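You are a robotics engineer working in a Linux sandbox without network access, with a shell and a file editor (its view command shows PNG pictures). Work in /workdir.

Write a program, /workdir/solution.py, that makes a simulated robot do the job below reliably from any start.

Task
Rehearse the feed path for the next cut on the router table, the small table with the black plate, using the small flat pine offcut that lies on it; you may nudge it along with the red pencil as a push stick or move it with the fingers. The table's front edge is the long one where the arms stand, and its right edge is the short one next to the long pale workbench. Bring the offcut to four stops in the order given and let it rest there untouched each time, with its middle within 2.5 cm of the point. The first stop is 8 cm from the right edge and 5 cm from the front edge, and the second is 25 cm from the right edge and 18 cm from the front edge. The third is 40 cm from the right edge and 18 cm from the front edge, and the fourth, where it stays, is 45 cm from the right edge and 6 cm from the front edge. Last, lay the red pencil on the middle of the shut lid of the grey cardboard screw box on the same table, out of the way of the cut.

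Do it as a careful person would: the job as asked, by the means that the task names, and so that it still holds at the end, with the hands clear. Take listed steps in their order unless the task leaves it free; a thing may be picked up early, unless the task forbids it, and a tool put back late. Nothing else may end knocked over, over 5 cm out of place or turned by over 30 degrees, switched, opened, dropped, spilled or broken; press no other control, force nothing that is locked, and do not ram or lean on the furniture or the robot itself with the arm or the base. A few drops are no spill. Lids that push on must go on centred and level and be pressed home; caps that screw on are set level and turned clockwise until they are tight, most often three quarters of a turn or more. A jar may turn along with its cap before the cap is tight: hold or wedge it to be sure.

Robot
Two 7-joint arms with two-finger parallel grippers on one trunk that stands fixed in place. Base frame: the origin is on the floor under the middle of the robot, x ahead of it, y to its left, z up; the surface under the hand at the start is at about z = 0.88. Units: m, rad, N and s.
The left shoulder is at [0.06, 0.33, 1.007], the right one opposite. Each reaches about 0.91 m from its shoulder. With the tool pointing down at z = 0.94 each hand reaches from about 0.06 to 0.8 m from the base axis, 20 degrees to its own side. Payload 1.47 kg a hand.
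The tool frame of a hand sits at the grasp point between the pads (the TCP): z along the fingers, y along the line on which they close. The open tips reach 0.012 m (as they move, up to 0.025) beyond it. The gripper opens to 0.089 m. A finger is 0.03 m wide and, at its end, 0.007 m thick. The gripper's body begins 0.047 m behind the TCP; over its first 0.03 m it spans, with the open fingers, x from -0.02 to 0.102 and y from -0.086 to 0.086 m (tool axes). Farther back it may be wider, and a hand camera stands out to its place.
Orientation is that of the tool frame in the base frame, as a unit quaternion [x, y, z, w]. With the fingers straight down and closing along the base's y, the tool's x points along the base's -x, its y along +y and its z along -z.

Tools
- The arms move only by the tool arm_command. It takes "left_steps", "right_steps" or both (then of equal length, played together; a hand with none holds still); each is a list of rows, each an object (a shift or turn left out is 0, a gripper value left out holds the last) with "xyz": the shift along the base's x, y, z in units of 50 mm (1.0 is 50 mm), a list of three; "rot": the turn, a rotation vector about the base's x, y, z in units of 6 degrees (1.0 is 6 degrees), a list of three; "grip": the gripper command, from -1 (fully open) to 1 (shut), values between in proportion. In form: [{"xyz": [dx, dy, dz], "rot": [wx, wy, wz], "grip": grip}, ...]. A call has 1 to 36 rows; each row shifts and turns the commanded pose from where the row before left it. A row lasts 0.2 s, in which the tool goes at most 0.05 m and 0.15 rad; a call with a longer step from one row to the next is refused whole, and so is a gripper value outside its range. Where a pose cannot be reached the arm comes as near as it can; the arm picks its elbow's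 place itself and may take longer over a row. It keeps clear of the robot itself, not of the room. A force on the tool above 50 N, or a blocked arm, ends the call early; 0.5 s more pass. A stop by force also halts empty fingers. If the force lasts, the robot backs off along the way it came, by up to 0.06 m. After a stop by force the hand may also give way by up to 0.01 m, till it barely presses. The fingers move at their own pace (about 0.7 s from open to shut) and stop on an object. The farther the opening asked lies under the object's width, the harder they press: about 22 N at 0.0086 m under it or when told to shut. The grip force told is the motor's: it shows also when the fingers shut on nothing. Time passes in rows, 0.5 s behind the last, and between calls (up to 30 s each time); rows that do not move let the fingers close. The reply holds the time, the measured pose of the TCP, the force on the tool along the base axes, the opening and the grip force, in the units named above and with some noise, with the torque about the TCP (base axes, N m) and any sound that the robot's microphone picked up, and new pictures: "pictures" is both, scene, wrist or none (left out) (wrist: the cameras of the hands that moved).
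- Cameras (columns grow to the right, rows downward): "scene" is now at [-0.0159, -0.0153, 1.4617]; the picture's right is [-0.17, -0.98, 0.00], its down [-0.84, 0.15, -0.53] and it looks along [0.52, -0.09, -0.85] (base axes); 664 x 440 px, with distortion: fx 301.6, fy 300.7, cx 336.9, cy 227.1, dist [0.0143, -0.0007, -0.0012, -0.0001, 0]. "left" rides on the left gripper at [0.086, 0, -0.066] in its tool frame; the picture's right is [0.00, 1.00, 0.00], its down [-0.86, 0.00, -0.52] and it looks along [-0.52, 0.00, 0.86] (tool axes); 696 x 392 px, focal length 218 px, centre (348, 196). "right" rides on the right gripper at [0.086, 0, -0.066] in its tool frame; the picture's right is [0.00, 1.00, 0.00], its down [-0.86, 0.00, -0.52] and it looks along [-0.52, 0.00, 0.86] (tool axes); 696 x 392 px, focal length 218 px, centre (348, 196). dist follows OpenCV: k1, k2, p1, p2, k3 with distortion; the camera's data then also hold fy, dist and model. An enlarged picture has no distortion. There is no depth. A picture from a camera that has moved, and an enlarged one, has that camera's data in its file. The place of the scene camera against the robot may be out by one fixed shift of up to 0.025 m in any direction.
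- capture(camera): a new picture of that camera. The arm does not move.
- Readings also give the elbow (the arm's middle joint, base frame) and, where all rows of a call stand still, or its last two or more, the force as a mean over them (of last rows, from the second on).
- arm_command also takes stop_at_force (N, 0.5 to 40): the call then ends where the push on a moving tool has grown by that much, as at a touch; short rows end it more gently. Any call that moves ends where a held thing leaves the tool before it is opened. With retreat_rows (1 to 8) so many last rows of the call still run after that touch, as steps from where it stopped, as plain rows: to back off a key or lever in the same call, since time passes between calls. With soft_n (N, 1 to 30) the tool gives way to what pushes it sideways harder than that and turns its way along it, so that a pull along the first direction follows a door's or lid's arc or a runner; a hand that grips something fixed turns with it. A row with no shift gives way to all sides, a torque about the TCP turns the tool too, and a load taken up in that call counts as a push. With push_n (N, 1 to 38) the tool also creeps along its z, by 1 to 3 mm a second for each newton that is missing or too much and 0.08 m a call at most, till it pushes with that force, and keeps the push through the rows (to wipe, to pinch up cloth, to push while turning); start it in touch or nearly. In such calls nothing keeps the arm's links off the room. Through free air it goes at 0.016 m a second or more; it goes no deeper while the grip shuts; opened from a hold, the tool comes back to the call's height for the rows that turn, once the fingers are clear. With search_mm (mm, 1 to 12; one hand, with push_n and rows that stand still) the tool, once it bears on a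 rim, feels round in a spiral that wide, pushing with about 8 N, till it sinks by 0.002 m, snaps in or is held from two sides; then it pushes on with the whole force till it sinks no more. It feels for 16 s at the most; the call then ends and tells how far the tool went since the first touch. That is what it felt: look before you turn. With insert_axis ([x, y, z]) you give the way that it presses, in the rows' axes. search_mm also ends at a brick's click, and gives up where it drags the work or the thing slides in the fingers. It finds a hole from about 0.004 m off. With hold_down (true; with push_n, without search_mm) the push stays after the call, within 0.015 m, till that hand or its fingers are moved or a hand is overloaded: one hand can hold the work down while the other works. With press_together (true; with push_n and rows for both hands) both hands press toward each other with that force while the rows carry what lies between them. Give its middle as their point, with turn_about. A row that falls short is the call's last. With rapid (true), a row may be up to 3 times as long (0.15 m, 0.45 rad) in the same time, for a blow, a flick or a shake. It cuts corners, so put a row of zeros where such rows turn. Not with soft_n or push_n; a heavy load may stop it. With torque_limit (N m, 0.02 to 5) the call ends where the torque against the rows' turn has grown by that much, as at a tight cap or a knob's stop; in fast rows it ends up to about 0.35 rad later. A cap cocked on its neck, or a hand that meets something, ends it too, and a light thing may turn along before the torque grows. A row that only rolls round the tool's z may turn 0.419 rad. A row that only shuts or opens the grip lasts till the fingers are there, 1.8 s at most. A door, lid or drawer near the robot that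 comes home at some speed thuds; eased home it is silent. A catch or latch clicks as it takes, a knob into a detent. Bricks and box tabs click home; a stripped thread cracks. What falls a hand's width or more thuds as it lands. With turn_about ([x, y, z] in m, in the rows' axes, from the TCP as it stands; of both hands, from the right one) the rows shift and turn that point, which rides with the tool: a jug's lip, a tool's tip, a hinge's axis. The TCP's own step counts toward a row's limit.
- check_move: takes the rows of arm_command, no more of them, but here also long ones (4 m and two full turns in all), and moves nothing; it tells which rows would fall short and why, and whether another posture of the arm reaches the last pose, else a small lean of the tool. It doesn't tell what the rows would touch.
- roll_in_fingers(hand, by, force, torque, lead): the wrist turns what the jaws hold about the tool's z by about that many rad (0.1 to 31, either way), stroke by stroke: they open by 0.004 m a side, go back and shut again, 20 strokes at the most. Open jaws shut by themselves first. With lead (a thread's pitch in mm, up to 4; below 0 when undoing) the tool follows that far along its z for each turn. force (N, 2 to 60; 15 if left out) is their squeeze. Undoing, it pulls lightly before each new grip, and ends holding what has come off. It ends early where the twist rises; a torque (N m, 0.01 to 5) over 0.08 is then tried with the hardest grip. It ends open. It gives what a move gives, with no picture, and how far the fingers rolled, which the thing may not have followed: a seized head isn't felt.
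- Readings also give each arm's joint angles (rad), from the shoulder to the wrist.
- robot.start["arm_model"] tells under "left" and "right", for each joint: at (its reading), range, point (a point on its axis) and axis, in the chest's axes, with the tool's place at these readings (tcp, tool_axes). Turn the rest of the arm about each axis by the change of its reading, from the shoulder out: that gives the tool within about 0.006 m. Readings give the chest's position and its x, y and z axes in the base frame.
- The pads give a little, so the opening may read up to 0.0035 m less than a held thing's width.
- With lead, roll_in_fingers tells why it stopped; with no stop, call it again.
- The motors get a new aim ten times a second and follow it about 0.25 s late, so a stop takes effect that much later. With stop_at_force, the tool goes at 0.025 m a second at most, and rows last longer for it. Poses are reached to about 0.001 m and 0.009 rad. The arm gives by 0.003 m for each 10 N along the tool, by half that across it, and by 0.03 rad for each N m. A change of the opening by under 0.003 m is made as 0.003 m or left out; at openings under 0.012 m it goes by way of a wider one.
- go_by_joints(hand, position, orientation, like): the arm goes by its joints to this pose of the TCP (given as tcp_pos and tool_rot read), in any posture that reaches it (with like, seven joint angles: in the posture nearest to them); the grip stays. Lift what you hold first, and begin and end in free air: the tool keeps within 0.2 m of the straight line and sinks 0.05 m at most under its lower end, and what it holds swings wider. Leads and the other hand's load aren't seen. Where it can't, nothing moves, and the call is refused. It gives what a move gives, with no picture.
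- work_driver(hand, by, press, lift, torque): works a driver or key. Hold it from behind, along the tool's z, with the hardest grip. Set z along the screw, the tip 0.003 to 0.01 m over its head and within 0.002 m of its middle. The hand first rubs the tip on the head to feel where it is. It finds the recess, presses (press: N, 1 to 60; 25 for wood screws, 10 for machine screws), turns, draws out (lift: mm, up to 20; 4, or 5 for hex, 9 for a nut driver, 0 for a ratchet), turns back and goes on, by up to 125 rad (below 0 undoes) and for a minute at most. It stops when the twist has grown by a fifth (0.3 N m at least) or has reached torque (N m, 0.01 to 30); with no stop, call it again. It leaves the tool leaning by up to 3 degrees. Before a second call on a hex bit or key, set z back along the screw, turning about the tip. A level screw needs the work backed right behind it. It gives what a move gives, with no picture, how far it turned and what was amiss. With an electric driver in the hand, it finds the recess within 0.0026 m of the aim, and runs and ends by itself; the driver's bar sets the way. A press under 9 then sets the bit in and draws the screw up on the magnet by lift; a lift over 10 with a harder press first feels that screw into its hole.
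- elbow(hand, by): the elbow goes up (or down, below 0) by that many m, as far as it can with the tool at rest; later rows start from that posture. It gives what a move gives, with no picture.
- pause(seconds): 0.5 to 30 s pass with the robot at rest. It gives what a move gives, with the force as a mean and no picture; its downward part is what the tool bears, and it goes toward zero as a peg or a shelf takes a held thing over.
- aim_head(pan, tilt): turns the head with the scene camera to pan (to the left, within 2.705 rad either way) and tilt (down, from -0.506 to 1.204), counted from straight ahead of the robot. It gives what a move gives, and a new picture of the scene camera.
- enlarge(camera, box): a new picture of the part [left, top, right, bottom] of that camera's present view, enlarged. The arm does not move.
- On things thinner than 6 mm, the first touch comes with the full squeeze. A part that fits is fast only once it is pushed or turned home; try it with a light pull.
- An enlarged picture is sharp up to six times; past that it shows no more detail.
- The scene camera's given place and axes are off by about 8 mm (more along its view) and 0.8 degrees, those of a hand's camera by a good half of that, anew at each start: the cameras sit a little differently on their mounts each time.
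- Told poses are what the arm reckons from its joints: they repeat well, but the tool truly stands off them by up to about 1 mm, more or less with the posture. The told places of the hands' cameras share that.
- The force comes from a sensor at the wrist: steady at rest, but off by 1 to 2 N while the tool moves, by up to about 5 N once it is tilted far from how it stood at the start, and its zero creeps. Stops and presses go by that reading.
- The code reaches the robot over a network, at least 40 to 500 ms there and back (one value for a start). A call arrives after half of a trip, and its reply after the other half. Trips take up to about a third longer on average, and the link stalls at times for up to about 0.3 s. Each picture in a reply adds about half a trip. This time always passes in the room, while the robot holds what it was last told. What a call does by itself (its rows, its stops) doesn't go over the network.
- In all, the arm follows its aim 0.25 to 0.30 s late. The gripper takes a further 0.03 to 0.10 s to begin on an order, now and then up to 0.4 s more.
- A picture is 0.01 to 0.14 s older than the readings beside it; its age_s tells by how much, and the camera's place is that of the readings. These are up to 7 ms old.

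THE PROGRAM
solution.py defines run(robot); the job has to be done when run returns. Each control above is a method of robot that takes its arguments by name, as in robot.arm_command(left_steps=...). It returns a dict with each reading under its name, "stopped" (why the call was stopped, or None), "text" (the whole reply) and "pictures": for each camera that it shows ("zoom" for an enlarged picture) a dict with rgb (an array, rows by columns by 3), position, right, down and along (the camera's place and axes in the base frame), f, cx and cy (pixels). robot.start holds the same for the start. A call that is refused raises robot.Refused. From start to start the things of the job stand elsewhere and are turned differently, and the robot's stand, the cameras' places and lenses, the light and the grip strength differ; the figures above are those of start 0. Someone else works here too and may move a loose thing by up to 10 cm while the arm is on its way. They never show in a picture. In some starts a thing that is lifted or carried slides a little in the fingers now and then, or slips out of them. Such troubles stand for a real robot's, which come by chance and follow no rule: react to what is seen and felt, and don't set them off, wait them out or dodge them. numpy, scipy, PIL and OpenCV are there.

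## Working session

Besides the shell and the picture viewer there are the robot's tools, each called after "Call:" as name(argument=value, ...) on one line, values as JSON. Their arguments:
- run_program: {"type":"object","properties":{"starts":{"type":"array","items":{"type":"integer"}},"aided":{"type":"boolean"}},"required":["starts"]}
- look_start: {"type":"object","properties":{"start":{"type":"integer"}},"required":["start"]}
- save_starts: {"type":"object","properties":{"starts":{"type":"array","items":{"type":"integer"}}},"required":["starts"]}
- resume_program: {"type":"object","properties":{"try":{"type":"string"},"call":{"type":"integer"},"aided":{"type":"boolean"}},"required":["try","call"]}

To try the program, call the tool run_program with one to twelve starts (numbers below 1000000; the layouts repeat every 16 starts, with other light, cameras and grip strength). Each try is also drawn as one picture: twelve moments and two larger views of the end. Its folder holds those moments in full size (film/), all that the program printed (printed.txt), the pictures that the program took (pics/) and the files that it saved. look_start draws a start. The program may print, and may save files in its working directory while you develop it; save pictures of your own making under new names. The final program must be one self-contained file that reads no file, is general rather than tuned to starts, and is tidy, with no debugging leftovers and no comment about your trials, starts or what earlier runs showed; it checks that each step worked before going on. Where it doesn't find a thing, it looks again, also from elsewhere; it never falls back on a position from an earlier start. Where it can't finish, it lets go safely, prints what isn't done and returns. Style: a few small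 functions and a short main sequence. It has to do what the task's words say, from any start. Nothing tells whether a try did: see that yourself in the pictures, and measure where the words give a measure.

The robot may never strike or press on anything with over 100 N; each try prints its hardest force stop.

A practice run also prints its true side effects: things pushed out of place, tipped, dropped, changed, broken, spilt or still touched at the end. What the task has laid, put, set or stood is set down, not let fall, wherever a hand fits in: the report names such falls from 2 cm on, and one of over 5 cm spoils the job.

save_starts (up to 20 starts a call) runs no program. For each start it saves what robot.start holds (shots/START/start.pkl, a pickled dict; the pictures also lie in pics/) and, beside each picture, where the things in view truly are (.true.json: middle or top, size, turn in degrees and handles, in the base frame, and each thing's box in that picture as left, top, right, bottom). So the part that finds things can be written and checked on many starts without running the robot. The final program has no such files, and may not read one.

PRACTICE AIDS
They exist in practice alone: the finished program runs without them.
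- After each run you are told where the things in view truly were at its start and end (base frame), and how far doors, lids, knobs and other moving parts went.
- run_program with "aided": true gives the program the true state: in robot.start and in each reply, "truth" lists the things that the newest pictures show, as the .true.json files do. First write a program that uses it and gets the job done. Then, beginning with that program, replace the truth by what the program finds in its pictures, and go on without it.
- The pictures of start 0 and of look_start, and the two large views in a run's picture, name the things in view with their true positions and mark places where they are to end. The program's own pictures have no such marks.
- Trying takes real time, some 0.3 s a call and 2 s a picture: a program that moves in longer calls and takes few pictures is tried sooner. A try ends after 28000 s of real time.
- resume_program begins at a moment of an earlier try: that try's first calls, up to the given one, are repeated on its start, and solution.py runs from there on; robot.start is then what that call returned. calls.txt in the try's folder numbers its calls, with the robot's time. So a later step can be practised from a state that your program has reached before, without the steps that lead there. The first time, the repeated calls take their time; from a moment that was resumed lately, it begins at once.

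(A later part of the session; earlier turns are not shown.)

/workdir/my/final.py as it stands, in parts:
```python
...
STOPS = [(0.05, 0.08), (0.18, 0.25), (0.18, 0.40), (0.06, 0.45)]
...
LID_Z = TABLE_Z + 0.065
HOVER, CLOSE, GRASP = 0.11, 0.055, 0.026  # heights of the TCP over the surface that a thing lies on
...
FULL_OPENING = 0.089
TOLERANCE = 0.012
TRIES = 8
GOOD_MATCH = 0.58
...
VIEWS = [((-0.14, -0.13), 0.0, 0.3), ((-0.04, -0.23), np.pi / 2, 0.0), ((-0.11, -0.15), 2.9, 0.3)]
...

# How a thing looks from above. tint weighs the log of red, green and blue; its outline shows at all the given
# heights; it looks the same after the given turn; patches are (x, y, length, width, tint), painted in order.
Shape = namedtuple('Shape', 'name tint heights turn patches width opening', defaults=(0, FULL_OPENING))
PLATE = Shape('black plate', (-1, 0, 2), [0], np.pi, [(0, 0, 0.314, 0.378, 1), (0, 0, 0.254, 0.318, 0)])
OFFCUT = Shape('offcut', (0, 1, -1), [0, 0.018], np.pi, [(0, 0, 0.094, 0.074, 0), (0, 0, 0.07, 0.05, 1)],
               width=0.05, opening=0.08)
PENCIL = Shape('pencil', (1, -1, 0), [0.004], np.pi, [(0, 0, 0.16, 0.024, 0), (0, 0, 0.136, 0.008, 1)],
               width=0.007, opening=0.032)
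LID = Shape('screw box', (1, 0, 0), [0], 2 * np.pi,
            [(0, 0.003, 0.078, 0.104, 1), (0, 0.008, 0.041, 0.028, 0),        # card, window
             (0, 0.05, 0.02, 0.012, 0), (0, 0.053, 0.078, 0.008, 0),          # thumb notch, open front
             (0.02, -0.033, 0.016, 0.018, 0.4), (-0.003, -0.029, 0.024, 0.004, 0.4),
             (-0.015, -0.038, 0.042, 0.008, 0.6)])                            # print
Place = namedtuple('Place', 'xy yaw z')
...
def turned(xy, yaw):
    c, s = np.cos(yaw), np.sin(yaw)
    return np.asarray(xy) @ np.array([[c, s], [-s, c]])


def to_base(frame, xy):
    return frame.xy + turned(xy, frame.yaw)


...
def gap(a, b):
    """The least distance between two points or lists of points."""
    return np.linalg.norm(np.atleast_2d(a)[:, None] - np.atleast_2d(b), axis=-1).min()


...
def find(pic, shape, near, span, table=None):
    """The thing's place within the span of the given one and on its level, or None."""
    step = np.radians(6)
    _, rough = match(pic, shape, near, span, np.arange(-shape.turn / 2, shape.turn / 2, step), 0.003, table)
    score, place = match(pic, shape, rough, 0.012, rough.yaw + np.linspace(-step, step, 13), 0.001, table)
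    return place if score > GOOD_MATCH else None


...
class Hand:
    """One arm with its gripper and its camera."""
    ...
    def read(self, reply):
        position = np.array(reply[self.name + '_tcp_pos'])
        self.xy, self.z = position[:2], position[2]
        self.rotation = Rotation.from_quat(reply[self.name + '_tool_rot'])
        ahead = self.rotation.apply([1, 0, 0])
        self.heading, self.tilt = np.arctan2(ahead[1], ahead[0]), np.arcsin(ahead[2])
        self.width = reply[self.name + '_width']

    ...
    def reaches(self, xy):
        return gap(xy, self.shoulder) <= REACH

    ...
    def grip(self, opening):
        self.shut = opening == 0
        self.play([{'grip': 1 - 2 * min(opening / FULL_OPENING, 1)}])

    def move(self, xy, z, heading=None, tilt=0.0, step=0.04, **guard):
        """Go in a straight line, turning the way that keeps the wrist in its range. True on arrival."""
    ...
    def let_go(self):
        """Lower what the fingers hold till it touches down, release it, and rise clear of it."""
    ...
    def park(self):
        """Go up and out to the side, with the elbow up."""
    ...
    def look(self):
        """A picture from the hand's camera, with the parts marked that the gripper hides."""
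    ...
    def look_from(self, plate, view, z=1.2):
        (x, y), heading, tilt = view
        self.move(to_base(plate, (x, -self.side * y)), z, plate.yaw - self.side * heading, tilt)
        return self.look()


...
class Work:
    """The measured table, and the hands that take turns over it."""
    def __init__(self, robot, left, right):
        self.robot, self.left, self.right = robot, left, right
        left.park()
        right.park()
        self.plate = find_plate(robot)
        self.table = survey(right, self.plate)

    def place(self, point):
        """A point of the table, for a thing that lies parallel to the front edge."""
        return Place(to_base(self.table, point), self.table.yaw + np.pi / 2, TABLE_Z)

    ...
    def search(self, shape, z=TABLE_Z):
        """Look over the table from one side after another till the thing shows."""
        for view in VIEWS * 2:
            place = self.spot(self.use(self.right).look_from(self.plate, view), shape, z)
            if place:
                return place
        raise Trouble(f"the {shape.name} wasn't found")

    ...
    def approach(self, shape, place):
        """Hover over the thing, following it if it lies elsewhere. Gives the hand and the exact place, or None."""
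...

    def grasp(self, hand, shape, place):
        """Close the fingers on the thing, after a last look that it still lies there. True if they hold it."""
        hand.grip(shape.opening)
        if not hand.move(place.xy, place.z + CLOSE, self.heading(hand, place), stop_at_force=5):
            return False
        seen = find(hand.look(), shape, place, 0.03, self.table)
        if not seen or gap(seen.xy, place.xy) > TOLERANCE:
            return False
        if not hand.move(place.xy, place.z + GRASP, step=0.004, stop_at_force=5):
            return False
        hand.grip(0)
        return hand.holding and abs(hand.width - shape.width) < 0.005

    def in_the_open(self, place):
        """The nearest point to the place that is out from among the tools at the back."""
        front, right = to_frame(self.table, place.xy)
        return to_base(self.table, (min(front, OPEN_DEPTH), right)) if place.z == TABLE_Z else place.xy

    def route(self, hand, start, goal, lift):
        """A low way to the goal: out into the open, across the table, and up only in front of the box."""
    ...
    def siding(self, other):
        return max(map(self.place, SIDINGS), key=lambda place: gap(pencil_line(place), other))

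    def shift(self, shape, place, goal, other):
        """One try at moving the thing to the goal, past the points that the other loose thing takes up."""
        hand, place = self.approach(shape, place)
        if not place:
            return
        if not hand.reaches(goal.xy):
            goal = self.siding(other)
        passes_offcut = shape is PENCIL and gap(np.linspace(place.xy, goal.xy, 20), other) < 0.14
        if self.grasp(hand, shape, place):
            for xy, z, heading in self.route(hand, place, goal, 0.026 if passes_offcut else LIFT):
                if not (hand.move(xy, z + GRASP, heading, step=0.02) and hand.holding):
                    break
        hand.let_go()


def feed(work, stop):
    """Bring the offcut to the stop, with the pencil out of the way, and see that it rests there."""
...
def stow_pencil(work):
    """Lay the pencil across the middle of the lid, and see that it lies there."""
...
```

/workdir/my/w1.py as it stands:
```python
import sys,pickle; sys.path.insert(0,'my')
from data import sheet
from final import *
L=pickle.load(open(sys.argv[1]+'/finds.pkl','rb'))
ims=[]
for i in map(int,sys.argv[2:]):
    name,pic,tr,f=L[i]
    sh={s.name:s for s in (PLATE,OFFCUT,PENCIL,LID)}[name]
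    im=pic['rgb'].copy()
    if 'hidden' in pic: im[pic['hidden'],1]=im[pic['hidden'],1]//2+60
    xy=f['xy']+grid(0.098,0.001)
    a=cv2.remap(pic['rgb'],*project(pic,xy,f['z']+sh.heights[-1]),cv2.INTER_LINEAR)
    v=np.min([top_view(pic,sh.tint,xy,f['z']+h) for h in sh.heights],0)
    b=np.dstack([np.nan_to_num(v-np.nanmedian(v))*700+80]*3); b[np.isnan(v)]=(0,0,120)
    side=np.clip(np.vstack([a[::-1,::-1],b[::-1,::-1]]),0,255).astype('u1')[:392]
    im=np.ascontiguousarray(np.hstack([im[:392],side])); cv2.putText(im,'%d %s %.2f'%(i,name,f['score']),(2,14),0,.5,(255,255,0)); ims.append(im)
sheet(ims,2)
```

```bash
cd /workdir && cp my/final.py my/final_v1.py && python3 - <<'E'
s=open('my/final.py').read()
def rep(a,b):
    global s
    assert s.count(a)==1,a
    s=s.replace(a,b)
rep("TOLERANCE = 0.012\nTRIES = 8","TOLERANCE = 0.009\nTRIES = 12")
rep("""# How a thing looks from above. tint weighs the log of red, green and blue; its outline shows at all the given
# heights; it looks the same after the given turn; patches are (x, y, length, width, tint), painted in order.
Shape = namedtuple('Shape', 'name tint heights turn patches width opening', defaults=(0, FULL_OPENING))
""","""# A way to hold a thing: how far along it from its middle, the turn against it, its width there, the opening.
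Hold = namedtuple('Hold', 'along turn width opening')

# How a thing looks from above. tint weighs the log of red, green and blue; its outline shows at all the given
# heights; it looks the same after the given turn; patches are (x, y, length, width, tint), painted in order.
Shape = namedtuple('Shape', 'name tint heights turn patches holds', defaults=[()])
""")
rep("               width=0.05, opening=0.08)","               [Hold(0, 0, 0.05, 0.08), Hold(0, np.pi / 2, 0.07, FULL_OPENING)])")
rep("               width=0.007, opening=0.032)","               [Hold(along, 0, 0.007, 0.032) for along in (0, 0.062, -0.062)])")
rep("""        self.robot, self.left, self.right = robot, left, right
""","""        self.robot, self.left, self.right = robot, left, right
        self.failed_grasps = 0
""")
a=s.index("    def grasp(self"); b=s.index("    def in_the_open")
s=s[:a]+'''    def grasp(self, hand, shape, place, spot, hold):
        """Close the fingers at that spot of the thing, after a last look that it still lies in its place."""
        hand.grip(hold.opening)
        hand.move(hand.xy, hand.z, self.heading(hand, spot))
        if hand.move(spot.xy, spot.z + CLOSE, stop_at_force=5):
            seen = find(hand.look(), shape, place, 0.03, self.table)
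            if not seen or gap(seen.xy, place.xy) > TOLERANCE:
                return False
            if hand.move(spot.xy, spot.z + GRASP, step=0.004, stop_at_force=5):
                hand.grip(0)
        held = hand.holding and abs(hand.width - hold.width) < 0.005
        self.failed_grasps = 0 if held else self.failed_grasps + 1
        return held

'''+s[b:]
rep('''        """One try at moving the thing to the goal, past the points that the other loose thing takes up."""
''','''        """One try at moving the thing to the goal, past the points that the other loose thing takes up.
        A thing that is hemmed in is held another way, and like one that is far off it goes to a siding first."""
''')
rep('''        if not hand.reaches(goal.xy):
            goal = self.siding(other)
''','''        hold = shape.holds[self.failed_grasps % len(shape.holds)]
        spot = Place(to_base(place, (hold.along, 0)), place.yaw + hold.turn, place.z)
        if hold != shape.holds[0] or not hand.reaches(goal.xy):
            goal = self.siding(other)
''')
rep('''        if self.grasp(hand, shape, place):
            for xy, z, heading in self.route(hand, place, goal,''','''        if self.grasp(hand, shape, place, spot, hold):
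            for xy, z, heading in self.route(hand, spot, goal,''')
open('my/final.py','w').write(s)
E
diff my/final_v1.py my/final.py | head -90
```

```text
21,22c21,22
< TOLERANCE = 0.012
< TRIES = 8
---
> TOLERANCE = 0.009
> TRIES = 12
32a33,35
> # A way to hold a thing: how far along it from its middle, the turn against it, its width there, the opening.
> Hold = namedtuple('Hold', 'along turn width opening')
> 
35c38
< Shape = namedtuple('Shape', 'name tint heights turn patches width opening', defaults=(0, FULL_OPENING))
---
> Shape = namedtuple('Shape', 'name tint heights turn patches holds', defaults=[()])
38c41
<                width=0.05, opening=0.08)
---
>                [Hold(0, 0, 0.05, 0.08), Hold(0, np.pi / 2, 0.07, FULL_OPENING)])
40c43
<                width=0.007, opening=0.032)
---
>                [Hold(along, 0, 0.007, 0.032) for along in (0, 0.062, -0.062)])
329a333
>         self.failed_grasps = 0
374,385c378,390
<     def grasp(self, hand, shape, place):
<         """Close the fingers on the thing, after a last look that it still lies there. True if they hold it."""
<         hand.grip(shape.opening)
<         if not hand.move(place.xy, place.z + CLOSE, self.heading(hand, place), stop_at_force=5):
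<             return False
<         seen = find(hand.look(), shape, place, 0.03, self.table)
<         if not seen or gap(seen.xy, place.xy) > TOLERANCE:
<             return False
<         if not hand.move(place.xy, place.z + GRASP, step=0.004, stop_at_force=5):
<             return False
<         hand.grip(0)
<         return hand.holding and abs(hand.width - shape.width) < 0.005
---
>     def grasp(self, hand, shape, place, spot, hold):
>         """Close the fingers at that spot of the thing, after a last look that it still lies in its place."""
>         hand.grip(hold.opening)
>         hand.move(hand.xy, hand.z, self.heading(hand, spot))
>         if hand.move(spot.xy, spot.z + CLOSE, stop_at_force=5):
>             seen = find(hand.look(), shape, place, 0.03, self.table)
>             if not seen or gap(seen.xy, place.xy) > TOLERANCE:
>                 return False
>             if hand.move(spot.xy, spot.z + GRASP, step=0.004, stop_at_force=5):
>                 hand.grip(0)
>         held = hand.holding and abs(hand.width - hold.width) < 0.005
>         self.failed_grasps = 0 if held else self.failed_grasps + 1
>         return held
405c410,411
<         """One try at moving the thing to the goal, past the points that the other loose thing takes up."""
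---
>         """One try at moving the thing to the goal, past the points that the other loose thing takes up.
>         A thing that is hemmed in is held another way, and like one that is far off it goes to a siding first."""
409c415,417
<         if not hand.reaches(goal.xy):
---
>         hold = shape.holds[self.failed_grasps % len(shape.holds)]
>         spot = Place(to_base(place, (hold.along, 0)), place.yaw + hold.turn, place.z)
>         if hold != shape.holds[0] or not hand.reaches(goal.xy):
412,413c420,421
<         if self.grasp(hand, shape, place):
<             for xy, z, heading in self.route(hand, place, goal, 0.026 if passes_offcut else LIFT):
---
>         if self.grasp(hand, shape, place, spot, hold):
>             for xy, z, heading in self.route(hand, spot, goal, 0.026 if passes_offcut else LIFT):
```

```bash
cd /workdir && cat > my/stress.py <<'E'


# ======== awkward situations, staged with the robot itself
def _stage(work, shape, goal_fn, height):
    for _ in range(4):
        hand, place = work.approach(shape, work.search(shape))
        if not place: continue
        if work.grasp(hand, shape, place, place, shape.holds[0]):
            goal = goal_fn()
            ok = hand.move(place.xy, place.z + GRASP + height, step=0.02) and hand.holding
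            ok = ok and hand.move(goal.xy, place.z + GRASP + height, work.heading(hand, goal), step=0.02) and hand.holding
            if ok:
                hand.grip(hand.width + 0.026); hand.let_go(); return
        hand.let_go()

def run(robot):
    key = round(robot.start['right_tcp_pos'][0], 3), round(robot.start['left_tcp_pos'][0], 3)
    hands = [Hand(robot, 'left'), Hand(robot, 'right')]
    work = Work(robot, *hands)
    try:
        for kind, arg in SCENES:
            t0 = robot.pause(seconds=0.5)['t']
            if kind == 'box':
                _, lid = work.approach(LID, work.search(LID, LID_Z))
                _stage(work, PENCIL, lambda: lid._replace(xy=to_base(lid, (0, arg))), 0.079)
            if kind == 'pencil_on':
                o = work.search(OFFCUT)
                _stage(work, PENCIL, lambda: Place(to_base(o, arg[:2]), o.yaw + arg[2], o.z), 0.026)
            if kind == 'offcut_on':
                o = work.search(PENCIL)
                _stage(work, OFFCUT, lambda: Place(to_base(o, arg[:2]), o.yaw + arg[2], o.z), 0.014)
            if kind in ('box', 'pencil_on', 'offcut_on'):
                pic = work.right.look_from(work.plate, VIEWS[0])
                cv2.imwrite('staged_%s.png' % kind, pic['rgb'][..., ::-1])
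            if kind == 'feed': feed(work, STOPS[arg])
            if kind == 'stow': stow_pencil(work)
            print(kind, arg, 'took %.0f' % (robot.pause(seconds=0.5)['t'] - t0))
    except Trouble as t:
        print('TROUBLE', t)
    for hand in hands: hand.park()
E
cat > my/mk.sh <<'E'
#!/bin/bash
cd /workdir; (cat my/final.py; echo "SCENES = $1"; cat my/stress.py my/dbg.py) > solution.py
E
chmod +x my/mk.sh; my/mk.sh "[('feed',1),('pencil_on',(0,0.004,0.2)),('feed',2),('offcut_on',(0.005,0.008,0.1)),('feed',3),('box',0.062),('stow',0)]"
```

```text
(no output)
```

Call:
run_program(starts=[17,29], aided=true)

```text
start 17: the program ran to its end; ended at 382 s after 204 calls; force stops 0; side effects: none; picture: runs/010_start17/film.png
truly, at the start (base frame, m): pine scrap middle [0.433, -0.013, 0.889], turned 85.0 degrees; router table front edge top [0.25, 0.05, 0.88], turned -90.0 degrees; black insert plate top [0.4, 0.05, 0.88], turned -90.0 degrees; router table top top [0.4, 0.05, 0.88], turned -90.0 degrees; pencil middle [0.296, -0.225, 0.884], turned -24.0 degrees; screw box lid middle [0.601, -0.239, 0.945], turned to -0.0 degrees (shut 0.0, open 150.0); cream driver bit middle [0.557, 0.183, 0.909], turned to -0.0 degrees (shut 0.0, open 360.0); screw box middle [0.592, -0.238, 0.912], turned -96.0 degrees; cream driver trigger middle [0.61, 0.235, 0.911], slid to -0.0 (shut 0.0, open 0.008); impact driver middle [0.633, 0.248, 0.915], turned -85.0 degrees
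truly, at the end (base frame, m): pine scrap middle [0.386, -0.052, 0.889], turned 89.0 degrees; router table front edge top [0.25, 0.05, 0.88], turned -90.0 degrees; black insert plate top [0.4, 0.05, 0.88], turned -90.0 degrees; router table top top [0.4, 0.05, 0.88], turned -90.0 degrees; pencil middle [0.382, -0.053, 0.901], turned 101.0 degrees; screw box lid middle [0.601, -0.239, 0.945], turned to -0.0 degrees (shut 0.0, open 150.0); thick pine board middle [0.39, -0.61, 0.897], turned -87.0 degrees; five amp hour battery middle [0.616, 0.361, 0.917], turned -85.0 degrees; grey rag middle [0.617, -0.567, 0.908], its own corners [[0.582, -0.504, 0.885], [0.681, -0.576, 0.887], [0.522, -0.68, 0.915], [0.654, -0.543, 0.944]], 20% lying open; screw box middle [0.592, -0.238, 0.912], turned -96.0 degrees; cream driver trigger middle [0.61, 0.235, 0.911], slid to -0.0 (shut 0.0, open 0.008); cream driver bit middle [0.557, 0.183, 0.909], turned to -0.0 degrees (shut 0.0, open 360.0); router speed dial middle [0.636, -0.709, 0.97], turned to 120.0 degrees (shut 0.0, open 240.0); trim router middle [0.637, -0.75, 1.024], turned 180.0 degrees; impact driver middle [0.633, 0.248, 0.915], turned -85.0 degrees; router switch middle [0.599, -0.75, 0.964], slid to -0.0 (shut 0.0, open 0.009)
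truly, parts that move: screw box lid turns from 0 (shut) to 150 (open) degrees: -0 at the start, -0 to -0 on the way, -0 at the end; cream driver bit turns from 0 (shut) to 360 (open) degrees: -0 at the start, -0 to -0 on the way, -0 at the end; cream driver trigger slides from 0 (shut) to 8 (open) mm: -0 at the start, -0 to -0 on the way, -0 at the end; router speed dial turns from 0 (shut) to 240 (open) degrees: 120 at the start, 120 to 120 on the way, 120 at the end; router switch slides from 0 (shut) to 9 (open) mm: -0 at the start, -0 to -0 on the way, -0 at the end; cream driver direction switch slides from -4 (shut) to 4 (open) mm: -4 at the start, -4 to -4 on the way, -4 at the end; right side plate screw slides from 0 (shut) to 8 (open) mm: -0 at the start, -0 to -0 on the way, -0 at the end; front right middle plate screw slides from 0 (shut) to 8 (open) mm: -0 at the start, -0 to -0 on the way, -0 at the end
feed 1 took 44
pencil_on (0, 0.004, 0.2) took 34
TROUBLE the offcut couldn't be brought to its stop

start 29: the program ran to its end; ended at 370 s after 204 calls; force stops 0; side effects: none; picture: runs/010_start29/film.png
truly, at the start (base frame, m): pine scrap middle [0.468, 0.084, 0.889], turned -173.0 degrees; router table front edge top [0.35, 0.05, 0.88], turned -90.0 degrees; black insert plate top [0.5, 0.05, 0.88], turned -90.0 degrees; router table top top [0.5, 0.05, 0.88], turned -90.0 degrees; pencil middle [0.423, -0.204, 0.884], turned 70.0 degrees; screw box lid middle [0.701, -0.239, 0.945], turned to -0.0 degrees (shut 0.0, open 150.0); cream driver bit middle [0.657, 0.183, 0.909], turned to -0.0 degrees (shut 0.0, open 360.0); screw box middle [0.692, -0.238, 0.912], turned -96.0 degrees; cream driver trigger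 middle [0.71, 0.235, 0.911], slid to -0.0 (shut 0.0, open 0.008); impact driver middle [0.733, 0.247, 0.915], turned -85.0 degrees
truly, at the end (base frame, m): pine scrap middle [0.485, -0.048, 0.889], turned -90.0 degrees; router table front edge top [0.35, 0.05, 0.88], turned -90.0 degrees; black insert plate top [0.5, 0.05, 0.88], turned -90.0 degrees; router table top top [0.5, 0.05, 0.88], turned -90.0 degrees; pencil middle [0.488, -0.051, 0.901], turned 101.0 degrees; screw box lid middle [0.701, -0.239, 0.945], turned to -0.0 degrees (shut 0.0, open 150.0); thick pine board middle [0.49, -0.61, 0.897], turned -87.0 degrees
truly, parts that move: screw box lid turns from 0 (shut) to 150 (open) degrees: -0 at the start, -0 to -0 on the way, -0 at the end; cream driver bit turns from 0 (shut) to 360 (open) degrees: -0 at the start, -0 to -0 on the way, -0 at the end; cream driver trigger slides from 0 (shut) to 8 (open) mm: -0 at the start, -0 to -0 on the way, -0 at the end; front right middle plate screw slides from 0 (shut) to 8 (open) mm: -0 at the start, -0 to -0 on the way, -0 at the end; back right middle plate screw slides from 0 (shut) to 8 (open) mm: -0 at the start, -0 to -0 on the way, -0 at the end; front left corner plate screw slides from 0 (shut) to 8 (open) mm: -0 at the start, -0 to -0 on the way, -0 at the end; left side plate screw slides from 0 (shut) to 8 (open) mm: -0 at the start, -0 to -0 on the way, -0 at the end; front right corner plate screw slides from 0 (shut) to 8 (open) mm: -0 at the start, -0 to -0 on the way, -0 at the end
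feed 1 took 43
pencil_on (0, 0.004, 0.2) took 32
TROUBLE the offcut couldn't be brought to its stop
```

```bash
cd /workdir && sed -n 48,92p runs/010_start17/trace.txt | cut -c1-110;  python3 my/w1.py runs/010_start17 11 12 13 14
```

```text
arm r n=1  t=95.4 pos=[0.3787, -0.0519, 0.9618] w=0.0332 gf=0.1 F=[0.2, -0.3, -0.3] q=[-0.169, -0.223, 0.836, 
arm r n=2  t=96.5 pos=[0.3791, -0.0518, 1.0168] w=0.0332 gf=0.0 F=[0.4, -0.1, -0.2] q=[-0.155, -0.269, 0.785, 
arm r n=1  t=97.9 pos=[0.3792, -0.0515, 1.0172] w=0.0888 gf=0.1 F=[0.1, 0.0, 0.1] q=[-0.155, -0.267, 0.787, 2.
arm r n=16  t=101.9 pos=[0.2826, -0.0703, 1.1994] w=0.0888 gf=0.1 F=[0.4, 0.0, -0.4] q=[-0.429, -0.948, 0.677,
arm r n=1  t=105.7 pos=[0.2839, -0.071, 1.1998] w=0.0888 gf=0.1 F=[0.1, -0.1, -0.3] q=[-0.433, -0.941, 0.681, 
  FIND 11 offcut z=0.880 score 0.75 at [ 0.382 -0.051] yaw -90 err [-4.  1.]
  FIND 12 pencil z=0.880 score 0.86 at [ 0.381 -0.047] yaw -79 err [-1.  6.]
arm r n=16  t=112.7 pos=[0.3817, -0.0461, 0.99] w=0.0888 gf=0.0 F=[0.2, 0.0, 0.0] q=[-0.18, -0.227, 0.841, 2.1
  FIND 13 pencil z=0.880 score 0.88 at [ 0.38  -0.049] yaw -79 err [-2.  4.]
arm r n=1  t=115.0 pos=[0.3818, -0.0463, 0.9903] w=0.0315 gf=0.1 F=[0.2, 0.0, 0.2] q=[-0.18, -0.229, 0.84, 2.1
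arm r n=1  t=116.0 pos=[0.3819, -0.0465, 0.9903] w=0.0315 gf=0.2 F=[0.1, -0.1, 0.0] q=[-0.18, -0.225, 0.834, 2
arm r n=2 5 t=118.9 pos=[0.3803, -0.0498, 0.935] w=0.0315 gf=0.1 F=[0.0, 0.1, 0.2] q=[-0.173, -0.171, 0.859, 2
  FIND 14 pencil z=0.880 score 0.86 at [ 0.38  -0.049] yaw -79 err [-2.  4.]
arm r n=8 5 t=121.6 pos=[0.3806, -0.049, 0.9227] w=0.0315 gf=0.0 F=[0.5, 0.2, 0.3] q=[-0.173, -0.141, 0.869, 2
  SHORT of [ 0.38  -0.049] 0.906
arm r n=1  t=122.5 pos=[0.3803, -0.0502, 0.9525] w=0.0315 gf=0.0 F=[0.4, 0.0, -0.1] q=[-0.159, -0.199, 0.834, 
arm r n=2  t=123.7 pos=[0.3806, -0.0494, 1.0083] w=0.0315 gf=0.0 F=[0.2, 0.1, 0.2] q=[-0.145, -0.251, 0.787, 2
arm r n=1  t=125.0 pos=[0.3807, -0.0494, 1.008] w=0.0888 gf=0.1 F=[0.2, 0.0, 0.0] q=[-0.145, -0.25, 0.787, 2.1
arm r n=16  t=129.0 pos=[0.2826, -0.0695, 1.1998] w=0.0888 gf=0.0 F=[0.3, 0.2, 0.0] q=[-0.412, -0.937, 0.675, 
  FIND 15 offcut z=0.880 score 0.77 at [ 0.383 -0.052] yaw -90 err [-3. -0.]
  FIND 16 pencil z=0.880 score 0.86 at [ 0.381 -0.047] yaw -79 err [-1.  6.]
arm r n=16  t=135.9 pos=[0.3816, -0.047, 0.9894] w=0.0888 gf=0.2 F=[0.1, 0.2, 0.2] q=[-0.154, -0.229, 0.815, 2
  FIND 17 pencil z=0.880 score 0.88 at [ 0.38  -0.049] yaw -79 err [-2.  4.]
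arm r n=1  t=138.1 pos=[0.3817, -0.0473, 0.9897] w=0.0319 gf=0.0 F=[0.3, 0.1, 0.1] q=[-0.154, -0.23, 0.815, 2.
arm r n=1  t=139.1 pos=[0.3817, -0.0483, 0.9895] w=0.0319 gf=0.1 F=[0.1, 0.0, 0.2] q=[-0.155, -0.225, 0.812, 2
arm r n=3 5 t=143.2 pos=[0.3918, -0.1099, 0.9354] w=0.0319 gf=0.0 F=[0.2, 0.1, 0.0] q=[-0.164, -0.265, 0.709, 
  FIND 18 pencil z=0.880 score 0.87 at [ 0.383 -0.064] yaw -79 err [  1. -11.]
arm r n=1  t=144.9 pos=[0.3917, -0.1092, 0.9654] w=0.0319 gf=0.0 F=[-0.3, 0.7, 0.1] q=[-0.194, -0.316, 0.719, 
arm r n=2  t=146.0 pos=[0.3923, -0.1096, 1.0201] w=0.0319 gf=0.0 F=[0.2, -0.1, -0.1] q=[-0.183, -0.347, 0.67, 
arm r n=1  t=147.4 pos=[0.3922, -0.1095, 1.0204] w=0.0888 gf=0.1 F=[0.3, 0.1, 0.1] q=[-0.183, -0.346, 0.67, 2.
arm r n=16  t=151.3 pos=[0.2832, -0.071, 1.1994] w=0.0888 gf=0.1 F=[0.4, 0.0, -0.1] q=[-0.471, -0.974, 0.679, 
  FIND 19 offcut z=0.880 score 0.76 at [ 0.382 -0.052] yaw -90 err [-4. -0.]
  FIND 20 pencil z=0.880 score 0.86 at [ 0.38  -0.045] yaw -79 err [-2.  8.]
arm r n=16  t=158.4 pos=[0.3804, -0.0445, 0.9905] w=0.0888 gf=0.2 F=[0.0, 0.3, 0.3] q=[-0.283, -0.258, 0.932, 
  FIND 21 pencil z=0.880 score 0.88 at [ 0.38 -0.05] yaw -79 err [-2.  3.]
arm r n=1  t=160.7 pos=[0.3809, -0.0453, 0.99] w=0.0319 gf=0.0 F=[0.3, 0.0, 0.1] q=[-0.283, -0.258, 0.93, 2.12
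arm r n=1  t=161.7 pos=[0.3809, -0.0453, 0.9902] w=0.0319 gf=0.2 F=[0.3, 0.2, 0.1] q=[-0.279, -0.264, 0.922, 2
arm r n=3 5 t=165.9 pos=[0.3921, -0.1112, 0.9343] w=0.0319 gf=0.2 F=[0.3, 0.1, 0.0] q=[-0.279, -0.293, 0.817, 
  FIND 22 pencil z=0.880 score 0.87 at [ 0.383 -0.064] yaw -79 err [  1. -11.]
arm r n=1  t=167.5 pos=[0.3924, -0.1112, 0.965] w=0.0319 gf=0.1 F=[0.2, -0.1, 0.4] q=[-0.262, -0.337, 0.771, 2
arm r n=2  t=168.6 pos=[0.3928, -0.1114, 1.0197] w=0.0319 gf=0.2 F=[0.7, 0.2, -0.2] q=[-0.283, -0.382, 0.747, 
arm r n=1  t=170.0 pos=[0.3927, -0.1113, 1.0198] w=0.0884 gf=0.0 F=[0.3, 0.4, 0.0] q=[-0.283, -0.38, 0.747, 2.
arm r n=16  t=174.0 pos=[0.2836, -0.0717, 1.2004] w=0.0884 gf=0.1 F=[0.1, -0.3, 0.4] q=[-0.536, -1.009, 0.677,
  FIND 23 offcut z=0.880 score 0.75 at [ 0.382 -0.052] yaw -90 err [-4. -0.]
  FIND 24 pencil z=0.880 score 0.86 at [ 0.38  -0.045] yaw -79 err [-2.  8.]
```

View /workdir/my/m.png

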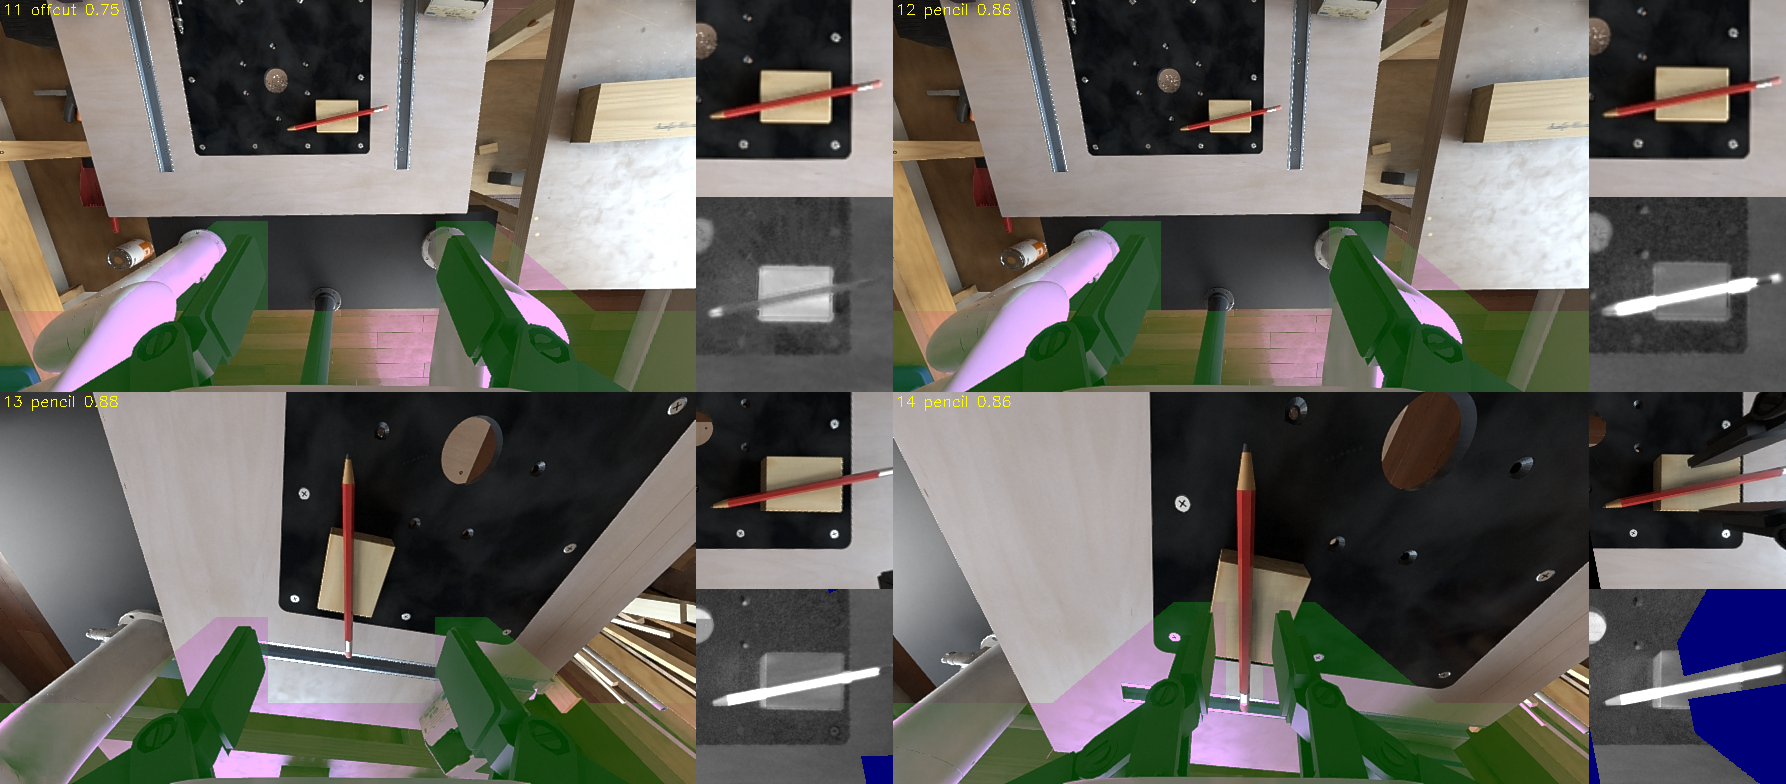

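```bash
cd /workdir && python3 - <<'E'
s=open('my/final.py').read()
def rep(a,b):
    global s
    assert s.count(a)==1,a
    s=s.replace(a,b)
a=s.index("    def grasp(self"); b=s.index("    def in_the_open")
s=s[:a]+'''    def grasp(self, hand, shape, place, spot, hold):
        """Close the fingers at that spot of the thing, after a last look that it is still there. True if they hold."""
        hand.grip(hold.opening)
        hand.move(hand.xy, hand.z, self.heading(hand, spot))
        if not hand.move(spot.xy, spot.z + CLOSE, stop_at_force=5):
            return False
        seen = find(hand.look(), shape, place, 0.03, self.table)
        if not seen or (abs(turned(seen.xy - place.xy, -spot.yaw)) > (0.02, TOLERANCE)).any():
            return False
        if not hand.move(spot.xy, spot.z + GRASP, step=0.004, stop_at_force=5):
            return False
        hand.grip(0)
        return hand.holding and abs(hand.width - hold.width) < 0.005

'''+s[b:]
rep("self.failed_grasps % len(shape.holds)","self.failed_grasps // 2 % len(shape.holds)")
rep('''        if self.grasp(hand, shape, place, spot, hold):
''','''        self.failed_grasps += 1
        if self.grasp(hand, shape, place, spot, hold):
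            self.failed_grasps = 0
''')
open('my/final.py','w').write(s)
E
my/mk.sh "[('feed',1),('pencil_on',(0,0.004,0.2)),('feed',2),('offcut_on',(0.005,0.008,0.1)),('feed',3),('box',0.062),('stow',0)]"
```

```text
(no output)
```

Call:
run_program(starts=[17,29], aided=true)

```text
start 17: the program ran to its end; ended at 605 s after 382 calls; force stops 0; side effects: pencil was dropped, not set down; picture: runs/011_start17/film.png
truly, at the start (base frame, m): pine scrap middle [0.433, -0.013, 0.889], turned 85.0 degrees; router table front edge top [0.25, 0.05, 0.88], turned -90.0 degrees; black insert plate top [0.4, 0.05, 0.88], turned -90.0 degrees; router table top top [0.4, 0.05, 0.88], turned -90.0 degrees; pencil middle [0.296, -0.225, 0.884], turned -24.0 degrees; screw box lid middle [0.601, -0.239, 0.945], turned to -0.0 degrees (shut 0.0, open 150.0); cream driver bit middle [0.557, 0.183, 0.909], turned to -0.0 degrees (shut 0.0, open 360.0); screw box middle [0.592, -0.238, 0.912], turned -96.0 degrees; cream driver trigger middle [0.61, 0.235, 0.911], slid to -0.0 (shut 0.0, open 0.008); impact driver middle [0.633, 0.248, 0.915], turned -85.0 degrees
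truly, at the end (base frame, m): pine scrap middle [0.269, 0.148, 0.889], turned 90.0 degrees; router table front edge top [0.25, 0.05, 0.88], turned -90.0 degrees; black insert plate top [0.4, 0.05, 0.88], turned -90.0 degrees; router table top top [0.4, 0.05, 0.88], turned -90.0 degrees; pencil middle [0.498, -0.232, 0.884], turned 85.0 degrees; screw box lid middle [0.601, -0.239, 0.945], turned to -0.0 degrees (shut 0.0, open 150.0); thick pine board middle [0.39, -0.61, 0.897], turned -87.0 degrees; five amp hour battery middle [0.616, 0.361, 0.917], turned -85.0 degrees; grey rag middle [0.617, -0.567, 0.908], its own corners [[0.582, -0.504, 0.885], [0.681, -0.576, 0.887], [0.522, -0.68, 0.915], [0.654, -0.543, 0.944]], 20% lying open; screw box middle [0.592, -0.238, 0.912], turned -96.0 degrees; cream driver trigger middle [0.61, 0.235, 0.911], slid to -0.0 (shut 0.0, open 0.008); cream driver bit middle [0.557, 0.183, 0.909], turned to -0.0 degrees (shut 0.0, open 360.0); router speed dial middle [0.636, -0.709, 0.97], turned to 120.0 degrees (shut 0.0, open 240.0); trim router middle [0.637, -0.75, 1.024], turned 180.0 degrees; impact driver middle [0.633, 0.248, 0.915], turned -85.0 degrees; router switch middle [0.599, -0.75, 0.964], slid to -0.0 (shut 0.0, open 0.009)
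truly, parts that move: screw box lid turns from 0 (shut) to 150 (open) degrees: -0 at the start, -0 to -0 on the way, -0 at the end; cream driver bit turns from 0 (shut) to 360 (open) degrees: -0 at the start, -0 to -0 on the way, -0 at the end; cream driver trigger slides from 0 (shut) to 8 (open) mm: -0 at the start, -0 to -0 on the way, -0 at the end; router speed dial turns from 0 (shut) to 240 (open) degrees: 120 at the start, 120 to 120 on the way, 120 at the end; router switch slides from 0 (shut) to 9 (open) mm: -0 at the start, -0 to -0 on the way, -0 at the end; back right corner plate screw slides from 0 (shut) to 8 (open) mm: -0 at the start, -0 to -0 on the way, -0 at the end; cream driver direction switch slides from -4 (shut) to 4 (open) mm: -4 at the start, -4 to -4 on the way, -4 at the end; right side plate screw slides from 0 (shut) to 8 (open) mm: -0 at the start, -0 to -0 on the way, -0 at the end
feed 1 took 44
pencil_on (0, 0.004, 0.2) took 34
feed 2 took 126
offcut_on (0.005, 0.008, 0.1) took 33
feed 3 took 41
box 0.062 took 49
TROUBLE the pencil couldn't be laid on the lid

start 29: the program ran to its end; ended at 604 s after 383 calls; force stops 0; side effects: pencil was dropped, not set down; picture: runs/011_start29/film.png
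truly, at the start (base frame, m): pine scrap middle [0.468, 0.084, 0.889], turned -173.0 degrees; router table front edge top [0.35, 0.05, 0.88], turned -90.0 degrees; black insert plate top [0.5, 0.05, 0.88], turned -90.0 degrees; router table top top [0.5, 0.05, 0.88], turned -90.0 degrees; pencil middle [0.423, -0.204, 0.884], turned 70.0 degrees; screw box lid middle [0.701, -0.239, 0.945], turned to -0.0 degrees (shut 0.0, open 150.0); cream driver bit middle [0.657, 0.183, 0.909], turned to -0.0 degrees (shut 0.0, open 360.0); screw box middle [0.692, -0.238, 0.912], turned -96.0 degrees; cream driver trigger middle [0.71, 0.235, 0.911], slid to -0.0 (shut 0.0, open 0.008); impact driver middle [0.733, 0.247, 0.915], turned -85.0 degrees
truly, at the end (base frame, m): pine scrap middle [0.366, 0.15, 0.889], turned -89.0 degrees; router table front edge top [0.35, 0.05, 0.88], turned -90.0 degrees; black insert plate top [0.5, 0.05, 0.88], turned -90.0 degrees; router table top top [0.5, 0.05, 0.88], turned -90.0 degrees; pencil middle [0.611, -0.242, 0.883], turned 90.0 degrees; screw box lid middle [0.701, -0.239, 0.945], turned to -0.0 degrees (shut 0.0, open 150.0); thick pine board middle [0.49, -0.61, 0.897], turned -87.0 degrees
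truly, parts that move: screw box lid turns from 0 (shut) to 150 (open) degrees: -0 at the start, -0 to -0 on the way, -0 at the end; cream driver bit turns from 0 (shut) to 360 (open) degrees: -0 at the start, -0 to -0 on the way, -0 at the end; cream driver trigger slides from 0 (shut) to 8 (open) mm: -0 at the start, -0 to -0 on the way, -0 at the end; back right middle plate screw slides from 0 (shut) to 8 (open) mm: -0 at the start, -0 to -0 on the way, -0 at the end; front right middle plate screw slides from 0 (shut) to 8 (open) mm: -0 at the start, -0 to -0 on the way, -0 at the end; front left corner plate screw slides from 0 (shut) to 8 (open) mm: -0 at the start, -0 to -0 on the way, -0 at the end; left side plate screw slides from 0 (shut) to 8 (open) mm: -0 at the start, -0 to -0 on the way, -0 at the end; front right corner plate screw slides from 0 (shut) to 8 (open) mm: -0 at the start, -0 to -0 on the way, -0 at the end
feed 1 took 44
pencil_on (0, 0.004, 0.2) took 33
feed 2 took 124
offcut_on (0.005, 0.008, 0.1) took 32
feed 3 took 41
box 0.062 took 73
TROUBLE the pencil couldn't be laid on the lid
```

```bash
cd /workdir && tail -n 62 runs/011_start17/trace.txt | cut -c1-100 | head -42; ls runs/011_start17; python3 - <<'E'
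import pickle
L=pickle.load(open('runs/011_start17/finds.pkl','rb')); print(len(L))
import subprocess; n=len(L)
subprocess.run(['python3','my/w1.py','runs/011_start17']+[str(i) for i in range(n-4,n)])
E
```

```text
arm r n=1  t=521.9 pos=[0.4979, -0.2071, 1.0296] w=0.0323 gf=0.0 F=[0.5, -0.5, -0.1] q=[0.19, -0.082
arm r n=2  t=523.1 pos=[0.4986, -0.2067, 1.0845] w=0.0323 gf=0.1 F=[0.4, -0.2, -0.3] q=[0.19, -0.08,
arm r n=1  t=524.4 pos=[0.4985, -0.2065, 1.0848] w=0.0888 gf=0.0 F=[0.3, 0.0, 0.0] q=[0.19, -0.079, 
arm r n=3  t=526.5 pos=[0.5997, -0.239, 1.0567] w=0.0888 gf=0.1 F=[0.3, 0.2, 0.2] q=[0.138, 0.243, 0
  FIND 88 screw box z=0.945 score 0.85 at [ 0.601 -0.238] yaw 84 err [-0.  1.]
  FIND 89 pencil z=0.945 score 0.60 at [ 0.53 -0.18] yaw 85 err [32. 52.]
arm r n=3  t=530.2 pos=[0.5306, -0.179, 1.0534] w=0.0888 gf=0.0 F=[0.7, 0.0, 0.2] q=[0.215, 0.052, 0
  FIND 90 pencil z=0.945 score 0.68 at [ 0.507 -0.203] yaw 85 err [ 9. 29.]
arm r n=1  t=532.1 pos=[0.5066, -0.203, 1.0547] w=0.0888 gf=0.1 F=[0.0, 0.1, 0.2] q=[0.194, -0.052, 
  FIND 91 pencil z=0.945 score 0.68 at [ 0.501 -0.204] yaw 85 err [ 3. 28.]
arm r n=1  t=534.3 pos=[0.5068, -0.2028, 1.0544] w=0.0315 gf=0.0 F=[0.3, -0.1, 0.2] q=[0.195, -0.051
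arm r n=1  t=535.2 pos=[0.5068, -0.2028, 1.0544] w=0.0315 gf=0.0 F=[0.3, -0.3, 0.2] q=[0.195, -0.051
arm r n=3 5 t=539.3 pos=[0.5055, -0.1421, 1.0] w=0.0315 gf=0.0 F=[0.1, -0.2, 0.2] q=[0.255, 0.028, 0
  FIND 92 pencil z=0.945 score 0.57 at [ 0.501 -0.185] yaw 85 err [ 3. 47.]
arm r n=1  t=541.1 pos=[0.5059, -0.1423, 1.0308] w=0.0315 gf=0.1 F=[0.2, -0.2, 0.0] q=[0.255, 0.016,
arm r n=2  t=542.2 pos=[0.5055, -0.1426, 1.0846] w=0.0315 gf=0.1 F=[0.5, -0.2, -0.1] q=[0.253, 0.017
arm r n=1  t=543.6 pos=[0.5055, -0.1425, 1.0849] w=0.0884 gf=0.0 F=[0.4, -0.1, 0.2] q=[0.253, 0.017,
arm r n=4  t=545.9 pos=[0.5996, -0.2364, 1.0563] w=0.0884 gf=0.1 F=[0.2, -0.3, 0.3] q=[0.129, 0.241,
  FIND 93 screw box z=0.945 score 0.85 at [ 0.6   -0.239] yaw 84 err [-1.  0.]
  FIND 94 pencil z=0.945 score 0.69 at [ 0.529 -0.191] yaw 85 err [31. 41.]
arm r n=3  t=549.9 pos=[0.5297, -0.1915, 1.0544] w=0.0884 gf=0.0 F=[0.3, -0.1, 0.1] q=[0.187, 0.04, 
  FIND 95 pencil z=0.945 score 0.69 at [ 0.507 -0.204] yaw 85 err [ 9. 28.]
arm r n=1  t=551.7 pos=[0.5068, -0.204, 1.0545] w=0.0884 gf=0.0 F=[0.3, 0.0, 0.1] q=[0.178, -0.056, 
  FIND 96 pencil z=0.945 score 0.68 at [ 0.501 -0.203] yaw 85 err [ 3. 29.]
arm r n=1  t=553.9 pos=[0.5068, -0.204, 1.0543] w=0.0319 gf=0.1 F=[0.2, 0.0, 0.0] q=[0.178, -0.056, 
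arm r n=1  t=554.8 pos=[0.5068, -0.204, 1.0543] w=0.0319 gf=0.1 F=[0.3, 0.0, 0.1] q=[0.178, -0.056, 
arm r n=3 5 t=558.9 pos=[0.5059, -0.1406, 1.0001] w=0.0319 gf=0.1 F=[0.3, -0.2, 0.1] q=[0.243, 0.028
  FIND 97 pencil z=0.945 score 0.57 at [ 0.501 -0.182] yaw 85 err [ 3. 50.]
arm r n=1  t=560.5 pos=[0.5059, -0.141, 1.0304] w=0.0319 gf=0.1 F=[0.2, 0.0, -0.2] q=[0.241, 0.023, 
arm r n=2  t=561.6 pos=[0.5057, -0.1408, 1.0847] w=0.0319 gf=0.1 F=[0.4, 0.1, -0.2] q=[0.241, 0.017,
arm r n=1  t=563.0 pos=[0.5058, -0.1409, 1.0854] w=0.0888 gf=0.1 F=[0.3, 0.1, 0.3] q=[0.241, 0.017, 
arm r n=4  t=564.7 pos=[0.5996, -0.2391, 1.055] w=0.0888 gf=0.0 F=[0.2, 0.0, 0.2] q=[0.113, 0.244, 0
  FIND 98 screw box z=0.945 score 0.84 at [ 0.601 -0.238] yaw 84 err [-0.  1.]
  FIND 99 pencil z=0.945 score 0.59 at [ 0.53 -0.18] yaw 85 err [32. 52.]
arm r n=3  t=567.8 pos=[0.5298, -0.1792, 1.0552] w=0.0888 gf=0.1 F=[0.2, 0.0, -0.2] q=[0.192, 0.047,
  FIND 100 pencil z=0.945 score 0.68 at [ 0.509 -0.174] yaw 85 err [11. 58.]
arm r n=1  t=569.7 pos=[0.5088, -0.1738, 1.0554] w=0.0888 gf=0.1 F=[-0.2, 0.1, 0.7] q=[0.199, -0.014
  FIND 101 pencil z=0.945 score 0.69 at [ 0.501 -0.199] yaw 85 err [ 3. 33.]
arm r n=1  t=571.5 pos=[0.5006, -0.1982, 1.0545] w=0.0888 gf=0.2 F=[0.1, -0.2, 0.1] q=[0.176, -0.065
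  FIND 102 pencil z=0.945 score 0.68 at [ 0.499 -0.207] yaw 85 err [ 1. 25.]
arm r n=1  t=573.6 pos=[0.5008, -0.1985, 1.0545] w=0.0315 gf=0.0 F=[0.3, 0.1, 0.3] q=[0.176, -0.063,
arm r n=1  t=574.6 pos=[0.5006, -0.1985, 1.0546] w=0.0315 gf=0.1 F=[0.3, 0.0, 0.2] q=[0.176, -0.07, 
calls.txt
film
film.png
finds.pkl
pics
printed.txt
solution.py
staged_box.png
staged_offcut_on.png
staged_pencil_on.png
trace.txt
109
```

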